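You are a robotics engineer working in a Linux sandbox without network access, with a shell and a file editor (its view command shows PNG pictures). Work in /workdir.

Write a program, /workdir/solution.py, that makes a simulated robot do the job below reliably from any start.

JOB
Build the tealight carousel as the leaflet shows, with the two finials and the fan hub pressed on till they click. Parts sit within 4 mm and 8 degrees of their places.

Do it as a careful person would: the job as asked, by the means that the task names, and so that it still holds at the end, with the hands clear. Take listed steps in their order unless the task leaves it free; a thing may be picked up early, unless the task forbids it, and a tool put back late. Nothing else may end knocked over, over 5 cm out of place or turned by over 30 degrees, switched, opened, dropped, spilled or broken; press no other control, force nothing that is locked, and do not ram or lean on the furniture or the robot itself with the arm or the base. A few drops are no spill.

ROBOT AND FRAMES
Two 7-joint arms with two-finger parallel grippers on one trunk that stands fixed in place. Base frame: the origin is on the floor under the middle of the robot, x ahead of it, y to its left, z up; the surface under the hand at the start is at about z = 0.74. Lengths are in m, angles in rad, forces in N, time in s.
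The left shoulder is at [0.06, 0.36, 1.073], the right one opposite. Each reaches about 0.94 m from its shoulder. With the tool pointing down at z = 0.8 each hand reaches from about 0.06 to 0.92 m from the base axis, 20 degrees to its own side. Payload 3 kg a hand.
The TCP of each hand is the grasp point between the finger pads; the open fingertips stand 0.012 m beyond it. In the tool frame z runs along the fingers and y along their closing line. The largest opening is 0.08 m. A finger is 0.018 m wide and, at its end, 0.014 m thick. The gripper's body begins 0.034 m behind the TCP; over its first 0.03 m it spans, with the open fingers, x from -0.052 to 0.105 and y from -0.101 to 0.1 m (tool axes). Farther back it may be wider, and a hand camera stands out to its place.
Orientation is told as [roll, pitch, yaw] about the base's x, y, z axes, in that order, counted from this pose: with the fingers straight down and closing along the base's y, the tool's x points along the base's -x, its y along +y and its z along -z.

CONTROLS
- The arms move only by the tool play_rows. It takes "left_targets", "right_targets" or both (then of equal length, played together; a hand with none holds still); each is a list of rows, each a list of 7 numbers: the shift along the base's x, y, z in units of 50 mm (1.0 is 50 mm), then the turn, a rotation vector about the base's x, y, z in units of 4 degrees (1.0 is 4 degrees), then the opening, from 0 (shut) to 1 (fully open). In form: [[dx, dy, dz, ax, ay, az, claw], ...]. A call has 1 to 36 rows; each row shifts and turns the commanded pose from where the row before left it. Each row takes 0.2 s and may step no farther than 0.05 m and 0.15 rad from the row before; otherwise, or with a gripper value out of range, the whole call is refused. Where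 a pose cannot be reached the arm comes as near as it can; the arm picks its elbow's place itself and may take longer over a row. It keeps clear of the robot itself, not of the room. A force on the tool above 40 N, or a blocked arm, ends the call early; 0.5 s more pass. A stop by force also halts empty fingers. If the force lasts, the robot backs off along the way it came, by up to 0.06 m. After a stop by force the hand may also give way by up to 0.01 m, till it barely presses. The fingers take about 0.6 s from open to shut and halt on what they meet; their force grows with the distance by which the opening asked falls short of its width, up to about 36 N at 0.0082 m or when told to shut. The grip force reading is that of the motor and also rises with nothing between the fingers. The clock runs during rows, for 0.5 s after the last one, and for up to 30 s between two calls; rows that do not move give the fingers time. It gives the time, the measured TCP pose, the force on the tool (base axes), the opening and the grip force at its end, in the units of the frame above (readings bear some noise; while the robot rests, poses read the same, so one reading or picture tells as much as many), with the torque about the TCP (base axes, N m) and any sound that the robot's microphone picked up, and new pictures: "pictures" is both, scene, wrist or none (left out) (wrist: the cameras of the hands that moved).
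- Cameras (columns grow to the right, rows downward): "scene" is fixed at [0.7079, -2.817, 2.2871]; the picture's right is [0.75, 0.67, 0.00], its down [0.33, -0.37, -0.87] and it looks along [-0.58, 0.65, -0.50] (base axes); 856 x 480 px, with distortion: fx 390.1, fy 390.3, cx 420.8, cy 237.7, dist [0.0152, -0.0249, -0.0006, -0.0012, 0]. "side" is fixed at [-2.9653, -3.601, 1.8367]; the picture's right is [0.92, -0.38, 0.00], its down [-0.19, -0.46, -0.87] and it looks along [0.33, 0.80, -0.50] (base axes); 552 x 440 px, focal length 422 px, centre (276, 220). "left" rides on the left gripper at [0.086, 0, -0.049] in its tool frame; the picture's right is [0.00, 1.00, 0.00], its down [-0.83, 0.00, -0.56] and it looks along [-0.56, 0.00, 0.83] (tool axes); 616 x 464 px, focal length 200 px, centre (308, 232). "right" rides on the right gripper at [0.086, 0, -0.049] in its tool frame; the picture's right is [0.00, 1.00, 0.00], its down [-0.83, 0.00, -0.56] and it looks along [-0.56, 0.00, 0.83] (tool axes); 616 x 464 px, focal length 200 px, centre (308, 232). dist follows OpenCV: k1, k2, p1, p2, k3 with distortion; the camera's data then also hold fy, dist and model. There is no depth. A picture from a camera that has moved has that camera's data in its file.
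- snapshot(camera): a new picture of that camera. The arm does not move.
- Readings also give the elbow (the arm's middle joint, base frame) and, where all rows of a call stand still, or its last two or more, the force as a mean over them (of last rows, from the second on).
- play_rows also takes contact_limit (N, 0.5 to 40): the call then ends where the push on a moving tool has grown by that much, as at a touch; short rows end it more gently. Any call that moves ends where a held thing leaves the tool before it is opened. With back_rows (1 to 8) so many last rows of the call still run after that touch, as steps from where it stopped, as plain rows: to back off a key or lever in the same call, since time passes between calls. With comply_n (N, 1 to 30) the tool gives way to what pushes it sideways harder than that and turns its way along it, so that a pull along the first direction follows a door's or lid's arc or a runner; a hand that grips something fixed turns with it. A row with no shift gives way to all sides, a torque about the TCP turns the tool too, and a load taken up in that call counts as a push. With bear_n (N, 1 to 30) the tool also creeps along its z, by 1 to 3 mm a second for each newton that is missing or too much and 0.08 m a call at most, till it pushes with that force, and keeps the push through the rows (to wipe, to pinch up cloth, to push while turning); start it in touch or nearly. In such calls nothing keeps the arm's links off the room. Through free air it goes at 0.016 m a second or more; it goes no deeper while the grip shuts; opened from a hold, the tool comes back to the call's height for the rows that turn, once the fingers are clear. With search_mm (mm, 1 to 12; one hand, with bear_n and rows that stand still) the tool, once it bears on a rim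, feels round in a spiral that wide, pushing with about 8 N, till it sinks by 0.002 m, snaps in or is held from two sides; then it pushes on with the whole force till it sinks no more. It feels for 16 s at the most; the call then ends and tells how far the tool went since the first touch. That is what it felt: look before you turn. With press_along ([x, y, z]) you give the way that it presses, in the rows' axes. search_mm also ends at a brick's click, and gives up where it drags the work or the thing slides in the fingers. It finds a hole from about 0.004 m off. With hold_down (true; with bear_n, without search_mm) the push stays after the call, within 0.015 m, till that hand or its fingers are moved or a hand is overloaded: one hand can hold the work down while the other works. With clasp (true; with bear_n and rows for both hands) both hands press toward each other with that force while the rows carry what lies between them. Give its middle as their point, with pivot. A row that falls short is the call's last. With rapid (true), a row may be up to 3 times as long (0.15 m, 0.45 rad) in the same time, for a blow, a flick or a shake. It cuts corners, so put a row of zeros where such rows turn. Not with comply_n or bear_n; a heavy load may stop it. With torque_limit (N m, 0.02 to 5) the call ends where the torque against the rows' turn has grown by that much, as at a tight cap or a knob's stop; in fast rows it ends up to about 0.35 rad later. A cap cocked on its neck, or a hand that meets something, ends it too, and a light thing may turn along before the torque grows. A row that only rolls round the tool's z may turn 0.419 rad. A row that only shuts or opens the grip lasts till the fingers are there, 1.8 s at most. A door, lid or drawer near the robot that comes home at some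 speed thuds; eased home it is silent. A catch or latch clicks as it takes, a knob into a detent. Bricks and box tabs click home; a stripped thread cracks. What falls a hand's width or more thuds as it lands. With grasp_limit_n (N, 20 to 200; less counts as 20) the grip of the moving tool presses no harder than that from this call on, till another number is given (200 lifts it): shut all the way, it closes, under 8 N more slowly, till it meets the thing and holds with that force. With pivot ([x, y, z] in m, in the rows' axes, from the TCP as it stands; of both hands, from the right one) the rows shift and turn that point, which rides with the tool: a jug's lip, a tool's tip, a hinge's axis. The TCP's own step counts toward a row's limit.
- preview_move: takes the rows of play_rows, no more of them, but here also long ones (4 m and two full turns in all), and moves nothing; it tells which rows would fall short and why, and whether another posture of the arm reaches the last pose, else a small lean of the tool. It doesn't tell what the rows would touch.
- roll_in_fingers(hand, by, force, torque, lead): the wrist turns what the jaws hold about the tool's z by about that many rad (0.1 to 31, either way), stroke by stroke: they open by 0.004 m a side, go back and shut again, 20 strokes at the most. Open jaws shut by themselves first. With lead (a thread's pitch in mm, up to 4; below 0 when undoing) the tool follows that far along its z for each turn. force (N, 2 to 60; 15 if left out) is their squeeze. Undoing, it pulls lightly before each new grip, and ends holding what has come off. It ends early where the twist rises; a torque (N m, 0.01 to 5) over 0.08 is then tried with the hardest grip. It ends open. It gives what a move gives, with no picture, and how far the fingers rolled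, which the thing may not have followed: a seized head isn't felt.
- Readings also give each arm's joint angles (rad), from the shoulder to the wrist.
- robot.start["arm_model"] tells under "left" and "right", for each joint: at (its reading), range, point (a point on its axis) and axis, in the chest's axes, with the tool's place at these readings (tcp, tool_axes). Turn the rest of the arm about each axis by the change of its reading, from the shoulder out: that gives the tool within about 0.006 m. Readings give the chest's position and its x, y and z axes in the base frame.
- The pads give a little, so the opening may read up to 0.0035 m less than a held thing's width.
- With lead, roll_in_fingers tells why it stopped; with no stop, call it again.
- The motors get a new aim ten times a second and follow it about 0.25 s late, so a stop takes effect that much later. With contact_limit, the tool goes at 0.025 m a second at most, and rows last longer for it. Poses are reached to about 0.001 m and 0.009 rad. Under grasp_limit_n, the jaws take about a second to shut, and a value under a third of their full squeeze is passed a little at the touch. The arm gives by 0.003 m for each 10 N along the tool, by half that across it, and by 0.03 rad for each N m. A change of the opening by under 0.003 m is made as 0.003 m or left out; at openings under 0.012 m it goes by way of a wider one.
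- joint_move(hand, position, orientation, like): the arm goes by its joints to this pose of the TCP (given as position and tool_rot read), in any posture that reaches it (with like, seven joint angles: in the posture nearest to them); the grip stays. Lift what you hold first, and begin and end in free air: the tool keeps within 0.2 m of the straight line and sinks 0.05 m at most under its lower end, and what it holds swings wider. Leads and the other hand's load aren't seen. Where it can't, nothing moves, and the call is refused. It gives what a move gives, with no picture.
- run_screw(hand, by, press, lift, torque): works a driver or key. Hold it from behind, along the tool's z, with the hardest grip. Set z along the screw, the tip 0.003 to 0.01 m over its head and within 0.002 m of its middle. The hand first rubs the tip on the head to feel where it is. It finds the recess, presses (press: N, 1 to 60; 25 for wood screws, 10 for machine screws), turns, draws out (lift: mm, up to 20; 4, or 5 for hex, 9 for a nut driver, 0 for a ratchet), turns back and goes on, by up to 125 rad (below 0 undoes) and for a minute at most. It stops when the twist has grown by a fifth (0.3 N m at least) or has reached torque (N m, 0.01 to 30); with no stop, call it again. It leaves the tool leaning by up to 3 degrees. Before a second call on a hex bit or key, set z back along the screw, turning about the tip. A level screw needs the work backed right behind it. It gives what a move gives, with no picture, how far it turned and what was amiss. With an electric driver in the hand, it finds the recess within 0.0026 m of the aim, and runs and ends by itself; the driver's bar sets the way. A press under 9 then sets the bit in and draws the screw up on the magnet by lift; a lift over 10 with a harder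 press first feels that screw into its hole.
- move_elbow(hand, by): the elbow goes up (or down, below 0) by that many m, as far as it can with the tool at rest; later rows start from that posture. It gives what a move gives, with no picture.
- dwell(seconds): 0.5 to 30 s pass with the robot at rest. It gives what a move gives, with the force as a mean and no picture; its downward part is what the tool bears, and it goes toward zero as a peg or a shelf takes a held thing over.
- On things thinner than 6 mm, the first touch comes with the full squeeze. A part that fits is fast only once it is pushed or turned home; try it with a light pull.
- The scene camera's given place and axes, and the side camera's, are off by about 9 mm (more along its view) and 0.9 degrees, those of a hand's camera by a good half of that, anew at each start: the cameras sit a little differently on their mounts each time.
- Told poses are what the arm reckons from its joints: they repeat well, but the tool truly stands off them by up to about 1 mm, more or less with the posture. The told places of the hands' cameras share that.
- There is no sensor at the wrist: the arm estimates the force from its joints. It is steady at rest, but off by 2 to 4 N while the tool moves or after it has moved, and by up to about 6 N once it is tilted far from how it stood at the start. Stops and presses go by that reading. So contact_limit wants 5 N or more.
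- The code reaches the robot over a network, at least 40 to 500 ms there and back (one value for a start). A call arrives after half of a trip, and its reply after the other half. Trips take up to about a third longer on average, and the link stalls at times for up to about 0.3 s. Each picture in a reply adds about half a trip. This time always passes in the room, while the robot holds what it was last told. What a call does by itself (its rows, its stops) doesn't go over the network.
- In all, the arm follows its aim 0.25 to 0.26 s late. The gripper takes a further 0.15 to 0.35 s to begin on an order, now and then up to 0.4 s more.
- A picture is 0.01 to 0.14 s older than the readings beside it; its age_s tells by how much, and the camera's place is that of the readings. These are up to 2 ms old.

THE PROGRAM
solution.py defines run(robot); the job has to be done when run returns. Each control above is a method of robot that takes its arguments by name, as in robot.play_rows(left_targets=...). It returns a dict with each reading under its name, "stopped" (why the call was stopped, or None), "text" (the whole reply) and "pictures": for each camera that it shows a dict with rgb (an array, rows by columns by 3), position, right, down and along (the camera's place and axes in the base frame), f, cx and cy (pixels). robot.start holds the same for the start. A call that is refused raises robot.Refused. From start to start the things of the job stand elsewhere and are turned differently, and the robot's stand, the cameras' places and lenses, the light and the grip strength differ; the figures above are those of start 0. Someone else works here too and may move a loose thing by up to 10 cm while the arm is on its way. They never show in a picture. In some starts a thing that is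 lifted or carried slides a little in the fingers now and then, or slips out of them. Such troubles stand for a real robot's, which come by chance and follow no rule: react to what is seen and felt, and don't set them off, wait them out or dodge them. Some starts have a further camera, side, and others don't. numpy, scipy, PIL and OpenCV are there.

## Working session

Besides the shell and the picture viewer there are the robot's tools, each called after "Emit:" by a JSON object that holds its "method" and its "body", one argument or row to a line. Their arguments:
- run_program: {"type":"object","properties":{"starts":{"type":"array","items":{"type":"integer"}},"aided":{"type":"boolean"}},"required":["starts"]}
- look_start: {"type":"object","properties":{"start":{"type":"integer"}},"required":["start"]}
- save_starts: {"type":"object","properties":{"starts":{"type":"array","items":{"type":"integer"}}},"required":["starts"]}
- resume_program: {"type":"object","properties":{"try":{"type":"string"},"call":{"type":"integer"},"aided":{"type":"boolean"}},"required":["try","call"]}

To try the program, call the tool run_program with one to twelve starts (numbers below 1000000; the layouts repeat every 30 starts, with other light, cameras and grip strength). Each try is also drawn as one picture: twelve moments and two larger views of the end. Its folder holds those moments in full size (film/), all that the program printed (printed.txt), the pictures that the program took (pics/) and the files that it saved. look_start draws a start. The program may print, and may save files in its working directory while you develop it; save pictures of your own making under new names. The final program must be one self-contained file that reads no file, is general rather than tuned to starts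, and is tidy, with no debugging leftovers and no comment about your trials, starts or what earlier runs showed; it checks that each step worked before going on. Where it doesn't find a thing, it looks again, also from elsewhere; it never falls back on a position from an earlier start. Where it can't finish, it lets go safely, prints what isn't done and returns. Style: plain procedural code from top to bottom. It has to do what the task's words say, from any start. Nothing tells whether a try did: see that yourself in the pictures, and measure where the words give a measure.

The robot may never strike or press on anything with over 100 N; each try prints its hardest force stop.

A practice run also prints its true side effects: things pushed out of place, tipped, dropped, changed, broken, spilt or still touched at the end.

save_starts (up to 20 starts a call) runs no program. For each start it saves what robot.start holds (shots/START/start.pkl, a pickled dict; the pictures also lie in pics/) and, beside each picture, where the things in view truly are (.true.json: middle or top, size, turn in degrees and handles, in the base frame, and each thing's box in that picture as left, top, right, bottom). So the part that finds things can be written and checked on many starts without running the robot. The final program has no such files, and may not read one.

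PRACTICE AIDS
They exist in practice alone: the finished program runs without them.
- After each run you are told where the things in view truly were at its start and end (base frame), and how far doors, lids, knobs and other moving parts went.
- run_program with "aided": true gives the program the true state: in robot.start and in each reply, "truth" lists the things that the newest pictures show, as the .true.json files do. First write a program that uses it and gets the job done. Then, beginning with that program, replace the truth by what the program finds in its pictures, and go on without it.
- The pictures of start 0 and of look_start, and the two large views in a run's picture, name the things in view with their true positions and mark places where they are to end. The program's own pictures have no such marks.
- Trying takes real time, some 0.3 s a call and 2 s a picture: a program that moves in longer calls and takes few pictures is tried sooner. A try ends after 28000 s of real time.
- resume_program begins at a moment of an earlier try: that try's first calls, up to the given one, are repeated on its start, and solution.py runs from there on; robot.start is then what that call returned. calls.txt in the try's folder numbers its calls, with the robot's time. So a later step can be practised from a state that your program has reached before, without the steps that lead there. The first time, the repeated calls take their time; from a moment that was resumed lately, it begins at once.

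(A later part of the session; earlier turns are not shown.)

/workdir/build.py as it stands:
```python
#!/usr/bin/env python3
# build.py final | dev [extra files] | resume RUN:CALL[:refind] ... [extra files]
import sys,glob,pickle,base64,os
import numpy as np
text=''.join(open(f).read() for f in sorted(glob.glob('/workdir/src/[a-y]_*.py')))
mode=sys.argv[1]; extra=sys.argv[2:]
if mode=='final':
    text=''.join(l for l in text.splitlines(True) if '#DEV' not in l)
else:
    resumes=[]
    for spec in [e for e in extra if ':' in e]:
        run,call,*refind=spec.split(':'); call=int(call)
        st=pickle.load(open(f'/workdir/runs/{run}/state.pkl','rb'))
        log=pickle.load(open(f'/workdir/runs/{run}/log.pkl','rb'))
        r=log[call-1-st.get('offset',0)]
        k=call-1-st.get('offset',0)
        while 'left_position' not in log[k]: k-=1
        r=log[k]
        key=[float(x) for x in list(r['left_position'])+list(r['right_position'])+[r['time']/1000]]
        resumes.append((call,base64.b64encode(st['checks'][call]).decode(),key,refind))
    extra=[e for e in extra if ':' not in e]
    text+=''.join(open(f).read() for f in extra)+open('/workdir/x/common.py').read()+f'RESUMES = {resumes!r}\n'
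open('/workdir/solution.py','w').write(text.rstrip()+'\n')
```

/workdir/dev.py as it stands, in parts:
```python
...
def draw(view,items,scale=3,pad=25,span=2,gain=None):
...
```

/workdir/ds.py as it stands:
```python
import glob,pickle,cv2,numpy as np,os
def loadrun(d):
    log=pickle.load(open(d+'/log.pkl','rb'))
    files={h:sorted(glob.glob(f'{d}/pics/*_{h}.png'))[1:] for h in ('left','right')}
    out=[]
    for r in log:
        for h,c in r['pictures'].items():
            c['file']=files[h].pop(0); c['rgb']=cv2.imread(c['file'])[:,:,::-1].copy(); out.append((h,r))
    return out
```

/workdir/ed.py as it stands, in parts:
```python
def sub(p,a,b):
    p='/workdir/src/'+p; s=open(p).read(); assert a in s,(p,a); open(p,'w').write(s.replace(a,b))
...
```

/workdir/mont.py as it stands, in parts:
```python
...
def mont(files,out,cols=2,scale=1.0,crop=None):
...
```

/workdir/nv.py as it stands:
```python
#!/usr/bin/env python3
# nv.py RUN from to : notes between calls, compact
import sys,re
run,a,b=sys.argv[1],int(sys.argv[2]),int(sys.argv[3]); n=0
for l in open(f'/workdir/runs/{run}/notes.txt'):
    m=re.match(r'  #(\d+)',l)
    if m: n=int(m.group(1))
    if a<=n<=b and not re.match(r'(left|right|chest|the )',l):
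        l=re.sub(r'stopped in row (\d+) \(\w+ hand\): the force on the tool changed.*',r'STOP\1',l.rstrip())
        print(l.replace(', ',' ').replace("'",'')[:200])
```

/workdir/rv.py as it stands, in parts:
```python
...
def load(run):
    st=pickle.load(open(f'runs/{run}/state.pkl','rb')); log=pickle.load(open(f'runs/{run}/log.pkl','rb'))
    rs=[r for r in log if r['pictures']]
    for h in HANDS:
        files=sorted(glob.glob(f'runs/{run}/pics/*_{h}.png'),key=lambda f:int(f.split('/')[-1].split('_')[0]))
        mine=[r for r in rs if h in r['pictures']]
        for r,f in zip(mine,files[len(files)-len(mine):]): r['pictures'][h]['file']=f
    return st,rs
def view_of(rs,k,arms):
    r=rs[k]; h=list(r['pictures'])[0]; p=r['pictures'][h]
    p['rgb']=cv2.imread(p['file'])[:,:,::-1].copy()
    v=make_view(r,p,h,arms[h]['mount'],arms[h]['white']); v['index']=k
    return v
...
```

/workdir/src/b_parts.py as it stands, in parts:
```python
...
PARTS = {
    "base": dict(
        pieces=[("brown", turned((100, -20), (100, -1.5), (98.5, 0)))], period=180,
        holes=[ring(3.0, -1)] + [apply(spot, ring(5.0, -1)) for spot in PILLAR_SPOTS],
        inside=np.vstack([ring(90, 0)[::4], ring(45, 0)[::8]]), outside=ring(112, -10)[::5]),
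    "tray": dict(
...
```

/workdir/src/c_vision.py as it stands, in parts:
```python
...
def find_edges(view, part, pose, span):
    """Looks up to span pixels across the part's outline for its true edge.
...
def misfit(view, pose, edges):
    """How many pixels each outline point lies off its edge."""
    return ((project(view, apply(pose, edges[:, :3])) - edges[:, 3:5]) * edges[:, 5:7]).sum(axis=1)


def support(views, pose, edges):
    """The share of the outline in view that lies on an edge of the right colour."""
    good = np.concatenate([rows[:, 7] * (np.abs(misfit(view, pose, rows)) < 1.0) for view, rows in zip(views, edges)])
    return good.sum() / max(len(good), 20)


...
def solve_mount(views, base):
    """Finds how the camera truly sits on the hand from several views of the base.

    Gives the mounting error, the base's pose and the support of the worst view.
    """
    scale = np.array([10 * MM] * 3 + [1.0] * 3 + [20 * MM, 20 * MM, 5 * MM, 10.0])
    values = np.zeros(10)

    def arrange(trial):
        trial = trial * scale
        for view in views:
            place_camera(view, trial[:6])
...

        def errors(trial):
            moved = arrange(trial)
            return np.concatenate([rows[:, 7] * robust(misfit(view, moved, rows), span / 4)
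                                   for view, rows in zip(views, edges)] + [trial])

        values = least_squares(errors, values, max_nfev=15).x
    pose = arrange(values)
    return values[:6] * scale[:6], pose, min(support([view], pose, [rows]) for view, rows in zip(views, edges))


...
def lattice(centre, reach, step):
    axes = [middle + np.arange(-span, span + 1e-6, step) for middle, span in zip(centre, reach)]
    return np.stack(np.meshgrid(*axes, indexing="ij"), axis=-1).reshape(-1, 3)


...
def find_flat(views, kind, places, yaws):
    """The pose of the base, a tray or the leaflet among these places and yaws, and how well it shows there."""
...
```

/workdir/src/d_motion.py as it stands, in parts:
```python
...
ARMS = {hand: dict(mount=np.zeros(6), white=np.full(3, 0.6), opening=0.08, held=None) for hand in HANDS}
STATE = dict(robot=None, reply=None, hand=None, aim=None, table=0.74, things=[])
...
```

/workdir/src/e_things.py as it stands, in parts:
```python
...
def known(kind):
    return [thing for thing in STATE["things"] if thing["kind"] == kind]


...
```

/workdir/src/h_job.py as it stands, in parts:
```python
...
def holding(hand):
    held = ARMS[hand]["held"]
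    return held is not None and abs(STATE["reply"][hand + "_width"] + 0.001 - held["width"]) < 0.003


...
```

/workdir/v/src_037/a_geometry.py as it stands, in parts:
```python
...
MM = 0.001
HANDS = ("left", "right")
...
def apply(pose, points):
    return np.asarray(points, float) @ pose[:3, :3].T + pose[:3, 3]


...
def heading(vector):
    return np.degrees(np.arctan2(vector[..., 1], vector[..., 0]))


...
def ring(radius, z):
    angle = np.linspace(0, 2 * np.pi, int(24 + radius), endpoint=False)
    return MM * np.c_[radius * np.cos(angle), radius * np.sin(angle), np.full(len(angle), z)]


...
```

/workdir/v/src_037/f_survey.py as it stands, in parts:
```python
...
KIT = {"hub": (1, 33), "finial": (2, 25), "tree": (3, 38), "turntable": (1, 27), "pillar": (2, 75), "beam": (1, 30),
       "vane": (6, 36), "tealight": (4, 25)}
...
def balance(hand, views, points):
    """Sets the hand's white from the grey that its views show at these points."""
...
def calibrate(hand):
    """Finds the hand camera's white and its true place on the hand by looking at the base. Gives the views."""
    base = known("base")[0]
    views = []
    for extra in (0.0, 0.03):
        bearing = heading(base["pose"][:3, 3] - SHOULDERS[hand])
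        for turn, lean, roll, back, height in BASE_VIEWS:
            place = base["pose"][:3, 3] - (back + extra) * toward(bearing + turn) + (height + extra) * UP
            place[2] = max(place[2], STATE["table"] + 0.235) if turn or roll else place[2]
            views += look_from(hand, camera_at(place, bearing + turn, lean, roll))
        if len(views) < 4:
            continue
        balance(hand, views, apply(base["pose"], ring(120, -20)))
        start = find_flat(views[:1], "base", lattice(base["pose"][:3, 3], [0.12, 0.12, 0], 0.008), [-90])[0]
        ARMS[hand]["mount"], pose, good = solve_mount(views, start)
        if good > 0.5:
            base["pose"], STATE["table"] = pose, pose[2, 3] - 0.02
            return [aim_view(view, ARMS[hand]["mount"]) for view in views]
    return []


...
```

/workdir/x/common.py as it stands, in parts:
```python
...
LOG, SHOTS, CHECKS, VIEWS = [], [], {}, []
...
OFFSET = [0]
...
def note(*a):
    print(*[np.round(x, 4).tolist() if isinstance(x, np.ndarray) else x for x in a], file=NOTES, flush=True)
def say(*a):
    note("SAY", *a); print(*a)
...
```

```bash
cd /workdir; grep -vE "^   (shown)|  cand" runs/038_start136/notes.txt | cut -c1-220 | tail -n 32; ls runs/038_start136/pics | tail -n 30 | tr '\n' ' '; cat mont.py vw.py
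```

```text
  #1 p l 2  t=1.1 [0.5464, 0.2253, 1.0362] [-0.1, 0.0, 0.1] F [0.1, 0.1, 0.1] w 0.08 0.0    PIC0
  #2 p r 2  t=2.2 [0.6433, -0.1717, 1.0153] [0.2, 0.2, 0.0] F [-0.1, 0.0, -0.1] w 0.08 0.0    PIC1
  #4 p l 16  t=6.7 [0.3299, 0.5505, 1.0506] [-0.1, -0.1, 0.1] F [1.3, -2.1, -0.5] w 0.08 0.0    
  #6 p r 11  t=9.8 [0.5658, 0.0025, 0.9809] [0.0, 0.2, 35.5] F [-1.9, -0.6, -0.2] w 0.08 0.0    
  #7 p r 2  t=10.9 [0.5658, 0.0023, 0.9809] [0.0, 0.2, 35.5] F [-2.2, -0.6, -0.5] w 0.08 0.0    PIC2
  #9 p r 17  t=15.3 [0.5952, -0.0076, 0.9256] [-0.2, 0.0, -44.3] F [0.3, 0.2, -0.3] w 0.08 0.0    
  #10 p r 2  t=16.4 [0.5954, -0.0077, 0.9256] [-0.2, 0.0, -44.3] F [0.6, 0.5, -0.7] w 0.08 0.0    PIC3
  #12 p r 17  t=20.8 [0.5889, 0.0388, 0.9295] [20.0, -0.4, 35.6] F [0.5, 1.2, -1.8] w 0.08 0.1    
  #13 p r 2  t=21.9 [0.5889, 0.0388, 0.9296] [20.0, -0.4, 35.6] F [0.4, 1.0, -1.7] w 0.08 0.0    PIC4
  #15 p r 17  t=26.3 [0.5671, 0.0337, 0.9262] [0.3, 0.0, 115.6] F [-0.4, -0.9, 0.0] w 0.08 0.1    
  #16 p r 2  t=27.4 [0.5671, 0.0337, 0.9263] [0.3, 0.0, 115.5] F [-0.5, -1.0, -0.2] w 0.08 0.0    PIC5
  #18 p r 18  t=32.0 [0.5443, -0.0138, 0.912] [-0.3, -25.0, 35.6] F [0.4, -0.8, 0.3] w 0.08 0.2    
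  #19 p r 2  t=33.1 [0.5442, -0.0141, 0.9115] [-0.3, -24.9, 35.6] F [0.1, -0.3, -0.2] w 0.08 0.1    PIC6
  #21 p r 10  t=36.1 [0.6299, 0.0485, 0.9045] [0.2, 20.0, 35.6] F [-1.4, 0.2, -1.1] w 0.08 0.0    
  #22 p r 2  t=37.2 [0.6299, 0.0484, 0.9047] [0.2, 19.9, 35.6] F [-1.4, -0.2, -1.2] w 0.08 0.0    PIC7
   spin 0.93 -8.0
  #24 p r 13  t=41.6 [0.5417, -0.0161, 1.0105] [-0.1, 0.0, 35.6] F [-0.5, -1.4, -1.5] w 0.08 0.1    
  #25 p r 2  t=42.7 [0.5418, -0.0159, 1.0104] [-0.1, 0.1, 35.6] F [-0.3, -1.3, -1.4] w 0.08 0.1    PIC8
  #27 p r 18  t=47.3 [0.5748, 0.0146, 0.9414] [-0.1, -0.1, -44.3] F [-0.5, 0.3, 0.1] w 0.08 0.1    
  #28 p r 2  t=48.4 [0.5747, 0.0145, 0.9413] [-0.1, -0.1, -44.3] F [-0.3, 0.3, -0.3] w 0.08 0.0    PIC9
  #30 p r 17  t=52.9 [0.5641, 0.0219, 0.9437] [20.1, 0.1, 35.8] F [1.3, 1.7, -1.9] w 0.08 0.0    
  #31 p r 2  t=53.9 [0.5641, 0.0218, 0.9437] [20.1, 0.1, 35.7] F [1.4, 1.8, -2.2] w 0.08 0.1    PIC10
  #33 p r 17  t=58.3 [0.5787, 0.0079, 0.9407] [-0.1, -0.1, 115.5] F [-0.6, -0.1, 0.3] w 0.08 0.1    
  #34 p r 2  t=59.4 [0.5788, 0.0079, 0.9409] [-0.1, -0.1, 115.5] F [-0.6, -0.2, 0.1] w 0.08 0.0    PIC11
  #36 p r 18  t=64.0 [0.5183, -0.0305, 0.9418] [0.3, -24.8, 35.8] F [1.1, 0.8, -1.8] w 0.08 0.1    
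  #37 p r 2  t=65.1 [0.5184, -0.0304, 0.9419] [0.3, -24.8, 35.8] F [1.1, 0.8, -1.8] w 0.08 0.0    PIC12
  #39 p r 10  t=68.1 [0.6045, 0.0315, 0.9349] [-0.1, 19.9, 35.7] F [-1.2, 0.2, 0.2] w 0.08 0.2    
  #40 p r 2  t=69.2 [0.6045, 0.0313, 0.9348] [-0.1, 19.8, 35.7] F [-1.2, 0.1, 0.3] w 0.08 0.1    PIC13
   spin 0.93 -12.0
  #42 p r 28  t=77.0 [0.3287, -0.5502, 1.0494] [0.1, 0.1, -0.1] F [-1.3, -0.6, -0.3] w 0.08 0.2    
000_side.json 000_side.png 001_left.json 001_left.png 002_right.json 002_right.png 008_right.json 008_right.png 012_right.json 012_right.png 016_right.json 016_right.png 020_right.json 020_right.png 024_right.json 024_right.png 027_right.json 027_right.png 031_right.json 031_right.png 035_right.json 035_right.png 039_right.json 039_right.png 043_right.json 043_right.png 047_right.json 047_right.png 051_right.json 051_right.png import sys,cv2,numpy as np
def mont(files,out,cols=2,scale=1.0,crop=None):
    ims=[]
    for f in files:
        im=cv2.imread(f) if isinstance(f,str) else f
        if crop: im=im[crop[1]:crop[3],crop[0]:crop[2]]
        im=cv2.resize(im,None,fx=scale,fy=scale,interpolation=cv2.INTER_CUBIC)
        ims.append(im)
    h=max(i.shape[0] for i in ims);w=max(i.shape[1] for i in ims)
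    rows=(len(ims)+cols-1)//cols
    M=np.zeros((rows*h,cols*w,3),np.uint8)
    for k,i in enumerate(ims):
        M[k//cols*h:k//cols*h+i.shape[0],k%cols*w:k%cols*w+i.shape[1]]=i
    cv2.imwrite(out,M)
#!/usr/bin/env python3
# vw.py out cols scale crop(x0,y0,x1,y1|-) files...   (rotated 180 deg)
import sys,cv2,numpy as np
from mont import mont
out,cols,sc,crop=sys.argv[1:5]
ims=[]
for f in sys.argv[5:]:
    im=cv2.imread(f)
    if crop!='-':
        x0,y0,x1,y1=map(int,crop.split(',')); im=im[y0:y1,x0:x1]
    im=cv2.resize(im[::-1,::-1],None,fx=float(sc),fy=float(sc),interpolation=cv2.INTER_CUBIC)
    cv2.putText(im,f.split('/')[-1][:-4],(4,14),0,0.5,(0,255,255),1)
    ims.append(im)
mont(ims,out,int(cols))
```

```bash
cd /workdir && cat > t36.py <<'EOF'
# redo the calibration of a run: t36.py RUN [hand]
from rv import *
import dev,sys
dev.VERBOSE=False
run=sys.argv[1]; hand='right'
st,rs=load(run)
STATE['things']=st['things']; base=known('base')[0]; STATE['table']=0.74
arms={h:dict(mount=np.zeros(6),white=st['arms'][h]['white']) for h in HANDS}
views=[view_of(rs,k,arms) for k in range(2,8)]
print(base['pose'][:3,3],arms[hand]['white'])
balance(hand, views, apply(base["pose"], ring(120, -20))); print(ARMS[hand]['white'])
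start = find_flat(views[:1], "base", lattice(base["pose"][:3, 3], [0.12, 0.12, 0], 0.008), [-90])[0]
print(start[:3,3])
m,pose,good=solve_mount(views,start)
print(m/[MM,MM,MM,1,1,1],pose[:3,3],heading(pose[:,0]),good)
print([round(support([v],pose,[find_edges(v,PARTS['base'],pose,2)]),2) for v in views])
mont([draw(v,[(PARTS['base'],pose)],420,25) for v in views],'v/r.png',3)
EOF
python3 t36.py 038_start136
```

```text
[0.58 0.01 0.76] [0.56 0.57 0.56]
[0.56 0.57 0.56]
[0.57 0.01 0.76]
[-5.43 -2.77  3.05 -0.26  0.01  0.43] [0.58 0.01 0.76] -89.02124018185765 0.46921697897570475
[np.float64(0.99), np.float64(0.99), np.float64(1.0), np.float64(0.97), np.float64(0.47), np.float64(0.98)]
```

View /workdir/v/r.png

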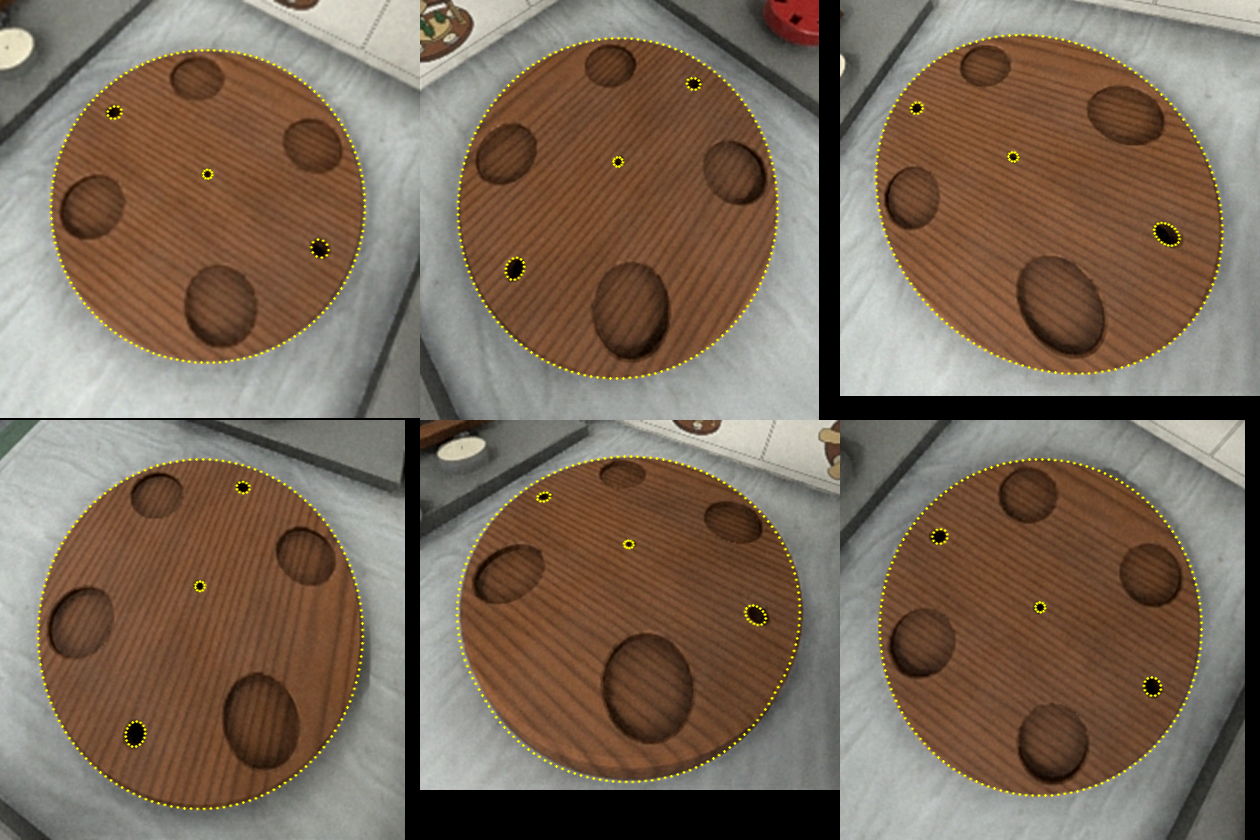

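```bash
cd /workdir && cat >> t36.py <<'EOF'
for v in views:
    e=find_edges(v,PARTS['base'],pose,3); mf=misfit(v,pose,e)
    A=e[:,5:7]; sh=np.linalg.lstsq(A,mf,rcond=None)[0]
    print(v['index'],rs[v['index']]['pictures'][hand].get('age_s'),'w',e[:,7].mean().round(2),'shift',sh,'rms',mf.std().round(2),(mf-A@sh).std().round(2), np.degrees(rs[v['index']][hand+'_tool_rot']))
log=pickle.load(open(f'runs/{run}/log.pkl','rb'))
for r in log[17:19]: print({k:v for k,v in r.items() if k.startswith('right') or k=='time'})
EOF
python3 t36.py 038_start136 | tail -n 8; cat runs/038_start136/pics/024_right.json | head -40
```

```text
2 0.083 w 1.0 shift [-0.06 -0.11] rms 0.32 0.31 [ 0.    0.23 35.52]
3 0.078 w 1.0 shift [0.12 0.07] rms 0.27 0.25 [ -0.17   0.   -44.29]
4 0.1 w 1.0 shift [0.04 0.1 ] rms 0.24 0.23 [20.   -0.4  35.58]
5 0.095 w 1.0 shift [-0.18  0.06] rms 0.45 0.43 [  0.29   0.   115.51]
6 0.07 w 1.0 shift [ 1.6  -0.39] rms 1.3 0.64 [ -0.29 -24.92  35.58]
7 0.094 w 1.0 shift [-0.5  -0.07] rms 0.48 0.32 [ 0.17 19.88 35.58]
{'time': 32.0, 'right_position': [0.5443, -0.0138, 0.912], 'right_tool_rot': [-0.005, -0.436, 0.621], 'right_ft_force': [0.4, -0.8, 0.3], 'right_ft_torque': [0.05, 0.26, -0.1], 'right_width': 0.08, 'right_grip_force': 0.2, 'right_joint angles': [0.45, 0.281, 0.136, 2.339, -0.248, 0.093, 0.195], 'right_elbow': [0.2051, -0.278, 1.3538], "right joints allow a turn about the tool's z of": [2.967, -4.538]}
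{'time': 33.1, 'right_position': [0.5442, -0.0141, 0.9115], 'right_tool_rot': [-0.005, -0.435, 0.621], 'right_ft_force': [0.1, -0.3, -0.2], 'right_mean force': [0.19, -0.27, -0.13], 'right_ft_torque': [-0.01, 0.2, -0.13], 'right_width': 0.08, 'right_grip_force': 0.1, 'right_joint angles': [0.45, 0.281, 0.138, 2.339, -0.246, 0.093, 0.194], 'right_elbow': [0.2051, -0.278, 1.3538], "right joints allow a turn about the tool's z of": [2.967, -4.538]}
{"position": [0.4634, -0.0711, 0.9191], "right": [-0.5815, 0.8135, -0.004], "down": [0.4153, 0.3011, 0.8584], "along": [0.6995, 0.4976, -0.5129], "f": 200.3, "cx": 308.0, "cy": 232.0, "age_s": 0.07}
```

```bash
cd /workdir && cat > t37.py <<'EOF'
# calibration supports: t37.py RUNs
from rv import *
import dev,sys
dev.VERBOSE=False
for run in sys.argv[1:]:
    st,rs=load(run)
    STATE['things']=st['things']; STATE['table']=0.74
    arms={h:dict(mount=np.zeros(6),white=st['arms'][h]['white']) for h in HANDS}
    base=pickle.loads(st['checks'][min(st['checks'])])[1]['things'][0] if st['checks'] else known('base')[0]
    for hand in ('right','left'):
        ks=[k for k,r in enumerate(rs) if k>1 and hand in r['pictures']][:6 if st['checks'] else 12]
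        if not ks: continue
        views=[view_of(rs,k,arms) for k in ks]
        start = find_flat(views[:1], "base", lattice(base["pose"][:3, 3], [0.12, 0.12, 0], 0.008), [-90])[0]
        m,pose,good=solve_mount(views,start)
        E=[find_edges(v,PARTS['base'],pose,3) for v in views]
        print(run[-3:],hand[0],np.array([support([v],pose,[e]) for v,e in zip(views,E)]),np.array([norm(np.linalg.lstsq(e[:,5:7],misfit(v,pose,e),rcond=None)[0]) for v,e in zip(views,E)]).round(1))
EOF
python3 t37.py $(ls runs | grep ^038)
```

```text
132 r [0.97 0.99 1.   0.95 0.97 0.92] [0.1 0.  0.1 0.2 0.1 0.2]
132 l [0.99 0.96 0.99 0.99 0.99 0.96] [0.1 0.3 0.  0.2 0.4 0.5]
133 r [0.96 0.98 0.99 0.99 0.99 0.97] [0.1 0.1 0.1 0.3 0.1 0. ]
133 l [1.   0.89 0.99 0.98 0.94 0.97] [0.2 0.5 0.  0.3 0.3 0.2]
134 r [1.   0.99 0.99 0.95 0.98 1.  ] [0.2 0.1 0.3 0.2 0.1 0.3]
134 l [0.97 0.95 0.99 0.98 0.98 0.98] [0.2 0.2 0.2 0.1 0.1 0.1]
135 r [0.99 0.99 1.   0.94 0.96 0.99] [0.  0.2 0.  0.4 0.  0.2]
135 l [0.97 0.99 0.97 0.98 0.99 0.98] [0.1 0.2 0.1 0.1 0.1 0.2]
136 r [0.99 0.99 0.99 0.96 0.45 0.96 0.98 0.99 0.99 0.94 0.49 1.  ] [0.2 0.  0.1 0.4 1.6 0.5 0.1 0.2 0.3 0.2 1.4 0.4]
137 r [0.99 0.98 0.98 0.93 0.97 0.97] [0.  0.1 0.1 0.4 0.2 0.2]
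137 l [0.97 0.93 0.98 0.99 0.98 0.95] [0.  0.2 0.2 0.1 0.2 0.4]
138 r [0.98 0.96 0.99 0.98 0.96 0.95] [0.2 0.1 0.5 0.2 0.4 0.1]
138 l [0.96 0.93 0.99 1.   0.99 0.99] [0.1 0.2 0.1 0.1 0.2 0. ]
139 r [0.96 0.96 0.97 0.92 0.93 0.98] [0.2 0.2 0.1 0.4 0.2 0.3]
139 l [0.98 0.94 0.99 0.99 0.88 0.96] [0.3 0.1 0.2 0.  0.6 0.4]
140 r [1.   0.99 1.   0.95 0.97 0.98] [0.1 0.1 0.  0.2 0.  0. ]
140 l [0.97 0.97 0.98 0.99 0.96 0.97] [0.  0.1 0.1 0.1 0.1 0.2]
141 r [0.96 0.98 1.   0.95 0.92 0.99] [0.2 0.1 0.  0.3 0.2 0.1]
141 l [0.93 0.96 0.99 0.99 0.97 0.96] [0.2 0.2 0.1 0.2 0.1 0.4]
142 r [0.97 0.97 0.98 0.99 0.98 0.99] [0.  0.1 0.1 0.3 0.2 0.2]
142 l [0.96 0.97 0.98 0.98 0.99 0.95] [0.3 0.1 0.2 0.1 0.2 0.1]
143 r [0.97 0.98 0.98 0.94 0.97 0.98] [0.1 0.1 0.1 0.3 0.2 0.1]
143 l [0.95 0.96 0.99 0.98 0.99 0.97] [0.2 0.3 0.1 0.2 0.1 0.3]
```

```bash
cd /workdir && python3 - <<'EOF'
from ed import *
sub('c_vision.py','''the base's pose and the support of the worst view.''','''the base's pose and its support.''')
sub('c_vision.py','''pose, min(support([view], pose, [rows]) for view, rows in zip(views, edges))''','''pose, support(views, pose, edges)''')
sub('f_survey.py','''        if good > 0.5:
            base["pose"], STATE["table"]''','''        if good > 0.7:
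            base["pose"], STATE["table"]''')
EOF
for r in 132 135 138 139 141 142 143; do echo "=== $r"; grep -vE "^   (shown|spin)|^  #|inf$|CHECKPOINT" runs/038_start$r/notes.txt | grep -B3 -A3 -E "SAY (setback|drag)" | cut -c1-170 | grep -v "^searched"; done
```

```text
=== 132
inserted finial [0.3226, -0.2497, 1.2963]
choose finial roll 0 1.02 left [0.398, -0.196, 0.774, -105.0, 0.0, 0.0] [0.502, -0.024, 0.882, -91.836, 0.0, 0.0] tilt 0
locate finial 2 0.5 [-1.2, 1.2, -0.7, 0.0, 0.0, -0.0] [0.3968, -0.195, 0.7582] tilt 0.0
SAY setback finial at call 407 
  cand finial False [-41.0934, -302.1411, 9.2743] 0 score 0.83 good 0.92 low 18.9 True
choose finial roll 0 0.99 right [0.463, -0.246, 0.774, 60.0, 0.0, 0.0] [0.502, -0.024, 0.882, 88.164, 0.0, 0.0] tilt 0
=== 135
locate tealight 1 0.67 [1.9, 1.2, 2.4, 0.0, 0.0, 0.0] [0.6121, 0.0642, 0.7547] tilt 0.0
choose tealight roll 0 0.99 left [0.603, 0.273, 0.779, -60.0, 0.0, 0.0] [0.61, 0.159, 0.774, -60.154, 0.0, 0.0] tilt 0
locate tealight 2 0.79 [-0.1, 0.1, -0.0, 0.0, 0.0, 0.0] [0.6026, 0.2732, 0.7573] tilt 0.0
SAY setback tealight at call 111 
  cand tealight False [-63.9925, 162.5553, 13.3386] 0 score 0.81 good 0.88 low 18.4 True
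choose tealight roll 0 0.99 left [0.673, 0.273, 0.779, -60.0, 0.0, 0.0] [0.61, 0.159, 0.774, -60.154, 0.0, 0.0] tilt 0
--
inserted tealight [0.4468, -0.7939, 0.2822]
choose tealight roll 0 1.6 left [0.603, 0.274, 0.779, -60.0, 0.0, 0.0] [0.725, 0.063, 0.774, -75.059, 0.0, 0.0] tilt 0
locate tealight 2 0.76 [-0.3, 0.4, 0.1, 0.0, 0.0, 0.0] [0.6029, 0.2741, 0.7578] tilt 0.0
SAY setback tealight at call 194 
  cand tealight False [20.8994, 46.993, 15.5772] 0 score 0.91 good 0.75 low 20.8 True
choose tealight roll 0 1.74 left [0.688, 0.158, 0.782, -30.0, 0.0, 0.0] [0.725, 0.063, 0.774, -75.059, 0.0, 0.0] tilt 0
--
locate tree 1 0.69 [-0.5, 1.1, -0.6, 0.2, -0.4, -0.0] [0.637, 0.1107, 0.7744] tilt 0.0
choose tree roll 0 4.3 right [0.603, -0.2, 0.78, 60.0, 15.0, -0.0] [0.686, 0.082, 0.796, -30.139, 15.228, -0.411] tilt 0
locate tree 2 0.84 [0.2, -0.5, 0.0, 0.0, 0.0, 0.0] [0.6023, -0.2025, 0.7579] tilt 0.0
SAY setback tree at call 306 
  cand tree False [-65.032, -312.6277, 26.3492] 0 score 0.82 good 0.86 low 10.5 True
choose tree roll 0 4.01 left [0.6, -0.149, 0.78, -180.0, 15.0, 0.0] [0.684, 0.08, 0.796, -90.137, 14.771, -0.41] tilt 0
=== 138
choose tealight roll 0 2.66 left [0.466, 0.268, 0.762, -90.185, 44.494, -0.0] [0.539, -0.106, 0.781, -90.185, -15.0, 0.0] tilt 30
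locate tealight 2 0.85 [0.1, -0.1, 0.1, 0.3, 0.6, -0.2] [0.466, 0.2823, 0.7593] tilt 89.8
inspect tealight 1.0 [0.6, 0.1, -0.2, 0.1, 2.5, -0.1]
SAY setback tealight at call 140 shunt
  cand tealight False [-85.4317, -266.6792, 13.6138] 0 score 0.74 good 0.87 low 18.8 True
choose tealight roll 0 1.3 left [0.541, -0.101, 0.78, -90.0, 0.0, 0.0] [0.568, 0.212, 0.774, -58.004, 0.0, 0.0] tilt 0
--
locate tealight 1 0.59 [1.4, -0.8, -0.3, 0.0, 0.0, 0.0] [0.5691, 0.21, 0.7529] tilt 0.0
choose tealight roll 0 3.43 left [0.717, 0.266, 0.759, 45.0, -8.0, -0.0] [0.627, 0.166, 0.779, -60.0, -8.0, -0.0] tilt 0
locate tealight 2 0.93 [0.2, -0.1, -1.5, 0.0, 0.0, 0.0] [0.7278, 0.2835, 0.7392] tilt 0.0
SAY drag tealight at call 193 [-0.01, -0.017, 0.0]
  cand tealight False [91.4748, 100.1949, -4.0377] 0 score 0.85 good 0.92 low 1.4 True
choose tealight roll 0 3.01 left [0.717, 0.264, 0.763, 45.0, -8.0, -0.0] [0.626, 0.166, 0.782, -60.0, -8.0, -0.0] tilt 0
locate tealight 2 0.95 [0.3, -0.4, -1.0, 0.0, 0.0, 0.0] [0.7182, 0.2649, 0.7401] tilt 0.0
inspect tealight 0.69 [-0.6, -0.2, -1.0, 0.2, -1.4, -0.0]
SAY setback tealight at call 227 shunt
  cand tealight False [0.0484, -0.8442, 16.0258] 0 score 0.90 good 0.72 low 21.5 True
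choose tealight roll 0 1.17 left [0.626, 0.164, 0.783, -60.0, 0.0, 0.0] [0.686, 0.119, 0.775, -72.65, 0.0, 0.0] tilt 0
=== 139
inserted tealight [0.8094, 0.1369, 1.6619]
choose tealight roll 0 1.01 left [0.452, 0.273, 0.78, -60.0, 0.0, 0.0] [0.479, 0.055, 0.774, -88.136, 0.0, 0.0] tilt 0
locate tealight 2 0.71 [-0.0, 0.8, -0.4, 0.0, 0.0, 0.0] [0.4523, 0.2734, 0.7577] tilt 0.0
SAY setback tealight at call 135 
  cand tealight False [-131.5607, 181.2119, 14.3132] 0 score 0.63 good 0.79 low 20.0 True
choose tealight roll 0 1.97 left [0.338, 0.332, 0.779, -45.0, 0.0, 0.0] [0.479, 0.055, 0.774, -88.136, 0.0, 0.0] tilt 0
--
locate tealight 1 0.66 [1.0, -1.0, -0.2, 0.0, 0.0, -0.0] [0.4815, 0.0542, 0.7527] tilt 0.0
choose tealight roll 0 1.41 left [0.403, 0.286, 0.78, -60.0, 0.0, 0.0] [0.592, 0.156, 0.774, -57.925, 0.0, 0.0] tilt 0
locate tealight 2 0.78 [0.2, 0.9, 1.0, 0.0, 0.0, 0.0] [0.4029, 0.2874, 0.7594] tilt 0.0
SAY setback tealight at call 192 
  cand tealight False [-133.7807, 179.4317, 13.7934] 0 score 0.63 good 0.78 low 20.1 True
choose tealight roll 0 1.41 left [0.402, 0.285, 0.78, -60.0, 0.0, 0.0] [0.592, 0.156, 0.774, -57.925, 0.0, 0.0] tilt 0
=== 141
locate tealight 1 0.55 [0.6, 2.7, 0.4, 0.0, 0.0, -0.0] [0.4196, 0.0569, 0.7534] tilt 0.0
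choose tealight roll 0 0.99 left [0.523, 0.271, 0.781, -60.0, 0.0, 0.0] [0.538, 0.146, 0.774, -62.264, 0.0, 0.0] tilt 0
locate tealight 2 0.54 [-0.5, 0.4, 1.0, 0.0, 0.0, 0.0] [0.5224, 0.2718, 0.7601] tilt 0.0
SAY setback tealight at call 158 
  cand tealight False [-6.7111, 175.9545, 14.7502] 0 score 0.75 good 0.89 low 19.1 True
choose tealight roll 0 0.99 left [0.471, 0.276, 0.781, -60.0, 0.0, 0.0] [0.538, 0.146, 0.774, -62.264, 0.0, 0.0] tilt 0
=== 142
choose tealight roll 0 4.22 left [0.748, 0.311, 0.763, -5.634, 7.408, 0.0] [0.488, -0.186, 0.781, -5.634, -35.0, -0.0] tilt 45
locate tealight 2 0.95 [-0.9, -0.3, 1.9, 0.9, 4.2, -0.2] [0.7344, 0.3114, 0.7605] tilt 91.7
inspect tealight 0.72 [-0.2, -0.5, 0.6, 0.0, -3.5, -0.0]
SAY setback tealight at call 167 shunt
  cand tealight False [-117.6258, -355.0748, 12.833] 0 score 0.64 good 0.83 low 18.5 True
choose tealight roll 0 1.39 left [0.477, -0.185, 0.78, -105.0, 0.0, 0.0] [0.654, 0.124, 0.775, -72.8, 0.0, 0.0] tilt 0
--
locate tree 1 0.72 [-0.2, 1.2, -0.3, 0.6, -0.6, -0.0] [0.5639, 0.1701, 0.7745] tilt 0.0
choose tree roll 0 4.04 right [0.579, -0.278, 0.77, 60.0, 15.0, -0.0] [0.614, 0.142, 0.796, -28.769, 15.238, -0.847] tilt 1
locate tree 2 0.84 [-0.2, -0.0, 0.2, 0.0, 0.0, 0.0] [0.5775, -0.2806, 0.7486] tilt 0.0
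SAY setback tree at call 287 
  cand tree False [1.0846, -353.4178, 34.849] 0 score 0.82 good 0.88 low 17.7 True
choose tree roll 0 3.29 left [0.549, -0.153, 0.78, -180.0, 15.0, 0.0] [0.614, 0.142, 0.796, -28.769, 15.238, -0.847] tilt 1
=== 143
locate tealight 1 0.65 [1.7, -0.8, -0.8, 0.0, 0.0, -0.0] [0.5637, 0.164, 0.7526] tilt 0.0
choose tealight roll 0 1.1 left [0.441, 0.339, 0.78, -45.0, 0.0, 0.0] [0.557, 0.069, 0.775, -77.692, 0.0, 0.0] tilt 0
locate tealight 2 0.62 [0.3, 1.4, -0.6, 0.0, 0.0, 0.0] [0.4416, 0.3401, 0.7581] tilt 0.0
SAY setback tealight at call 135 
  cand tealight False [-133.0494, 193.731, 12.806] 0 score 0.73 good 0.93 low 18.8 True
choose tealight roll 0 0.99 left [0.483, 0.308, 0.78, -60.0, 0.0, 0.0] [0.557, 0.069, 0.775, -77.692, 0.0, 0.0] tilt 0
--
choose tealight roll 0 2.92 left [0.548, 0.24, 0.761, -91.957, 24.625, 0.0] [0.617, 0.112, 0.785, -71.957, -20.0, 0.0] tilt 45
locate tealight 2 0.91 [0.6, 1.0, 1.2, 0.6, -2.1, 0.1] [0.5486, 0.2544, 0.7593] tilt 90.2
inspect tealight 0.46 [0.1, 0.2, -0.4, -0.0, 1.1, 0.1]
SAY setback tealight at call 193 shunt
  cand tealight False [-2.9012, 9.9673, 16.0161] 0 score 0.91 good 0.68 low 21.1 True
choose tealight roll 0 1.2 left [0.613, 0.124, 0.782, -75.0, 0.0, 0.0] [0.672, 0.063, 0.774, -78.156, 0.0, 0.0] tilt 0
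```

```bash
cd /workdir && ./nv.py 038_start135 100 112 | cut -c1-260; echo; ./nv.py 038_start135 296 307 | cut -c1-260; echo; ./nv.py 038_start142 276 288 | cut -c1-260; echo;  ./nv.py 038_start139 184 193 | cut -c1-260
```

```text
  #101 p l 8  t=172.4 [0.6023 0.2732 0.8188] [0.2 -0.1 -60.0] F [-0.4 0.0 -0.2] w 0.0497 0.0
  #102 p l 2  t=173.3 [0.6024 0.2731 0.8188] [0.2 -0.1 -59.9] F [-0.3 -0.1 -0.3] w 0.0497 0.0    PIC29
locate tealight 2 0.79 [-0.1 0.1 -0.0 0.0 0.0 0.0] [0.6026 0.2732 0.7573] tilt 0.0
   shown 335 0.8
   shown 140 0.76
  #104 p l 5  t=175.1 [0.6031 0.2728 0.809] [0.1 0.0 -60.3] F [0.6 -0.2 0.3] w 0.0497 0.0
  #105 p l 7 {contact_limit: 7} t=177.1 [0.6028 0.2726 0.7792] [0.0 0.0 -60.4] F [-0.2 0.0 0.3] w 0.0497 0.0
  #106 p l 2  t=178.9 [0.6028 0.2727 0.7792] [0.0 0.0 -60.0] F [-0.8 -0.6 0.1] w 0.0366 30.2
  #107 p l 4  t=180.3 [0.6024 0.2732 0.7937] [0.0 0.0 -60.0] F [-0.1 0.4 -0.2] w 0.0366 30.2
  #109 p l 10  t=181.3 [0.6028 0.273 0.816] [0.1 0.0 -60.0] F [0.7 1.6 -0.5] w 0.0 21.6 stopped in row 3 (left hand): the held thing left the tool; the commanded pose is now the measured one {stopped 
  #110 p l 2  t=182.7 [0.6028 0.2726 0.8163] [0.1 0.0 -60.0] F [0.4 1.5 -0.7] w 0.0499 0.0
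  #111 p l 6  t=184.4 [0.6023 0.2728 0.8507] [0.1 0.0 -60.0] F [0.5 0.6 -0.7] w 0.0499 0.1
SAY setback tealight at call 111

  #296 p r 7  t=469.7 [0.6034 -0.1999 0.8392] [-0.1 15.1 60.0] F [1.6 -1.2 -1.2] w 0.0354 0.0
  #297 p r 2  t=470.6 [0.6036 -0.2007 0.8391] [-0.1 15.1 60.0] F [1.7 -0.7 -1.1] w 0.0354 0.0    PIC71
locate tree 2 0.84 [0.2 -0.5 0.0 0.0 0.0 0.0] [0.6023 -0.2025 0.7579] tilt 0.0
   shown 99 0.86
   shown 48 0.96
  #299 p r 6  t=472.6 [0.6036 -0.2003 0.8089] [-0.1 15.2 60.0] F [0.8 0.2 -0.8] w 0.0354 0.1
  #300 p r 6 {contact_limit: 7} t=474.3 [0.6035 -0.2005 0.779] [-0.1 15.1 60.0] F [0.8 0.1 -1.8] w 0.0354 0.1
  #301 p r 2  t=475.7 [0.6035 -0.2005 0.779] [-0.1 15.1 60.0] F [0.9 0.2 -1.4] w 0.0228 30.2
  #302 p r 5  t=477.2 [0.6035 -0.2003 0.795] [-0.1 15.1 60.0] F [1.3 -0.1 -2.4] w 0.0228 29.8
  #304 p r 20  t=478.8 [0.603 -0.2004 0.8573] [0.3 14.9 60.1] F [0.7 0.7 -2.0] w 0.0 20.4 stopped in row 4 (right hand): the held thing left the tool; the commanded pose is now the measured one {stopp
  #305 p r 2  t=480.1 [0.603 -0.2005 0.8577] [0.2 14.8 60.1] F [1.4 0.6 -2.0] w 0.035 0.2
  #306 p r 6  t=481.9 [0.6027 -0.2007 0.8919] [0.2 14.8 60.1] F [-0.9 0.3 -2.2] w 0.035 0.0
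SAY setback tree at call 306

  #277 p r 7  t=489.4 [0.5785 -0.2787 0.8294] [-0.1 15.0 59.9] F [-0.7 0.8 0.1] w 0.0353 0.1
  #278 p r 2  t=490.4 [0.5785 -0.2786 0.8293] [-0.1 15.0 59.9] F [-0.7 0.6 0.0] w 0.0353 0.0    PIC66
locate tree 2 0.84 [-0.2 -0.0 0.2 0.0 0.0 0.0] [0.5775 -0.2806 0.7486] tilt 0.0
   shown 111 0.84
   shown 48 1.0
  #280 p r 6  t=492.5 [0.5787 -0.2778 0.8007] [-0.1 15.0 60.0] F [-0.6 0.6 -0.3] w 0.0353 0.1
  #281 p r 7 {contact_limit: 7} t=494.6 [0.5793 -0.2788 0.7697] [-0.1 15.0 59.9] F [0.2 0.1 0.7] w 0.0353 0.1
  #282 p r 2  t=496.0 [0.5794 -0.2786 0.77] [-0.1 15.0 59.9] F [-0.2 0.1 0.5] w 0.0223 33.1
  #283 p r 5  t=497.6 [0.579 -0.2791 0.7867] [-0.1 15.0 59.9] F [-0.7 0.6 1.6] w 0.0223 32.7
  #285 p r 21  t=501.0 [0.6061 -0.1242 0.8656] [-0.1 15.1 26.9] F [0.0 0.1 1.1] w 0.0 24.8 stopped in row 11 (right hand): the held thing left the tool; the commanded pose is now the measured one {sto
  #286 p r 2  t=502.4 [0.6062 -0.1239 0.8659] [0.0 15.1 26.9] F [-0.3 0.0 0.7] w 0.0349 0.1
  #287 p r 6  t=504.3 [0.6057 -0.1242 0.9009] [0.0 15.0 26.9] F [-0.7 1.3 0.5] w 0.0349 0.0
SAY setback tree at call 287

  #185 p l 5  t=323.6 [0.4032 0.2874 0.8107] [-0.1 0.1 -59.8] F [-0.3 -1.5 0.9] w 0.0506 0.2
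  #186 p l 6 {contact_limit: 7} t=325.5 [0.4025 0.2869 0.7811] [-0.1 0.1 -59.9] F [1.2 -1.4 -1.5] w 0.0506 0.1
  #187 p l 2  t=327.4 [0.4024 0.2869 0.7808] [-0.1 0.1 -59.9] F [0.8 -0.9 -2.2] w 0.0362 34.0
  #188 p l 4  t=328.8 [0.4027 0.2868 0.7959] [-0.1 0.1 -59.9] F [0.6 0.2 -2.3] w 0.0362 34.4
  #190 p l 17  t=331.5 [0.4258 0.2739 0.8765] [0.0 -0.1 -60.0] F [1.0 1.9 -1.8] w 0.0 26.5 stopped in row 7 (left hand): the held thing left the tool; the commanded pose is now the measured one {heard
  #191 p l 2  t=333.2 [0.4256 0.2739 0.8765] [0.1 -0.1 -60.0] F [1.3 1.6 -1.5] w 0.0496 0.1
  #192 p l 6  t=335.0 [0.4258 0.2738 0.9118] [0.1 -0.1 -60.0] F [0.5 0.4 -2.8] w 0.0496 0.0
SAY setback tealight at call 192
```

```bash
cd /workdir && cat > x/drop.py <<'EOF'


DROP = dict(dice=None, kinds=None, skip={})
DROP_KINDS, DROP_COUNT = ["tree", "pillar", "finial", "vane"], 4
def FAULT(robot, k):
    h = "left" if "left_targets" in k else "right"
    rows, held = k[h + "_targets"], ARMS[h]["held"]
    if DROP["dice"] is None:
        DROP["dice"] = np.random.default_rng(int(robot.start["pictures"]["left"]["rgb"].sum()) if robot.start.get("pictures") else 1)
        DROP["kinds"] = [str(x) for x in DROP["dice"].permutation(DROP_KINDS)[:DROP_COUNT]]
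        DROP["skip"] = {x: int(DROP["dice"].integers(0, KIT[x][0])) for x in DROP["kinds"]}
    if not held or held["kind"] not in DROP["kinds"] or len(rows) < 10 or len(k) > 2 or not holding(h):
        return None
    if sum(bool(t["host"]) for t in known(held["kind"])) < DROP["skip"][held["kind"]]:
        return None
    DROP["kinds"].remove(held["kind"])
    n = int(DROP["dice"].integers(1, min(14, len(rows) - 1)))
    rows = [list(r) for r in rows[:n + 3]]
    for r in rows[n:]:
        r[6] = min(1.0, (held["width"] + 0.012) / 0.08)
    robot.play_rows(**{h + "_targets": rows}, pictures="none")
    r = dict(robot.play_rows(**{h + "_targets": [[0] * 6 + [0.0]] * 3}, pictures="none"))
    r["stopped"] = "forced drop"
    note("SAY dropped", held["kind"], "at call", len(LOG) + OFFSET[0], np.round(r[h + "_position"], 3), r[h + "_width"])
    return r
EOF
sed -i 's/^def say(\*a):/def say(*a):\n    if a[0] != "enough": return note("SAY", *a)/' x/common.py && ./build.py dev x/drop.py && python3 -c "import solution"
```

```text
(no output)
```

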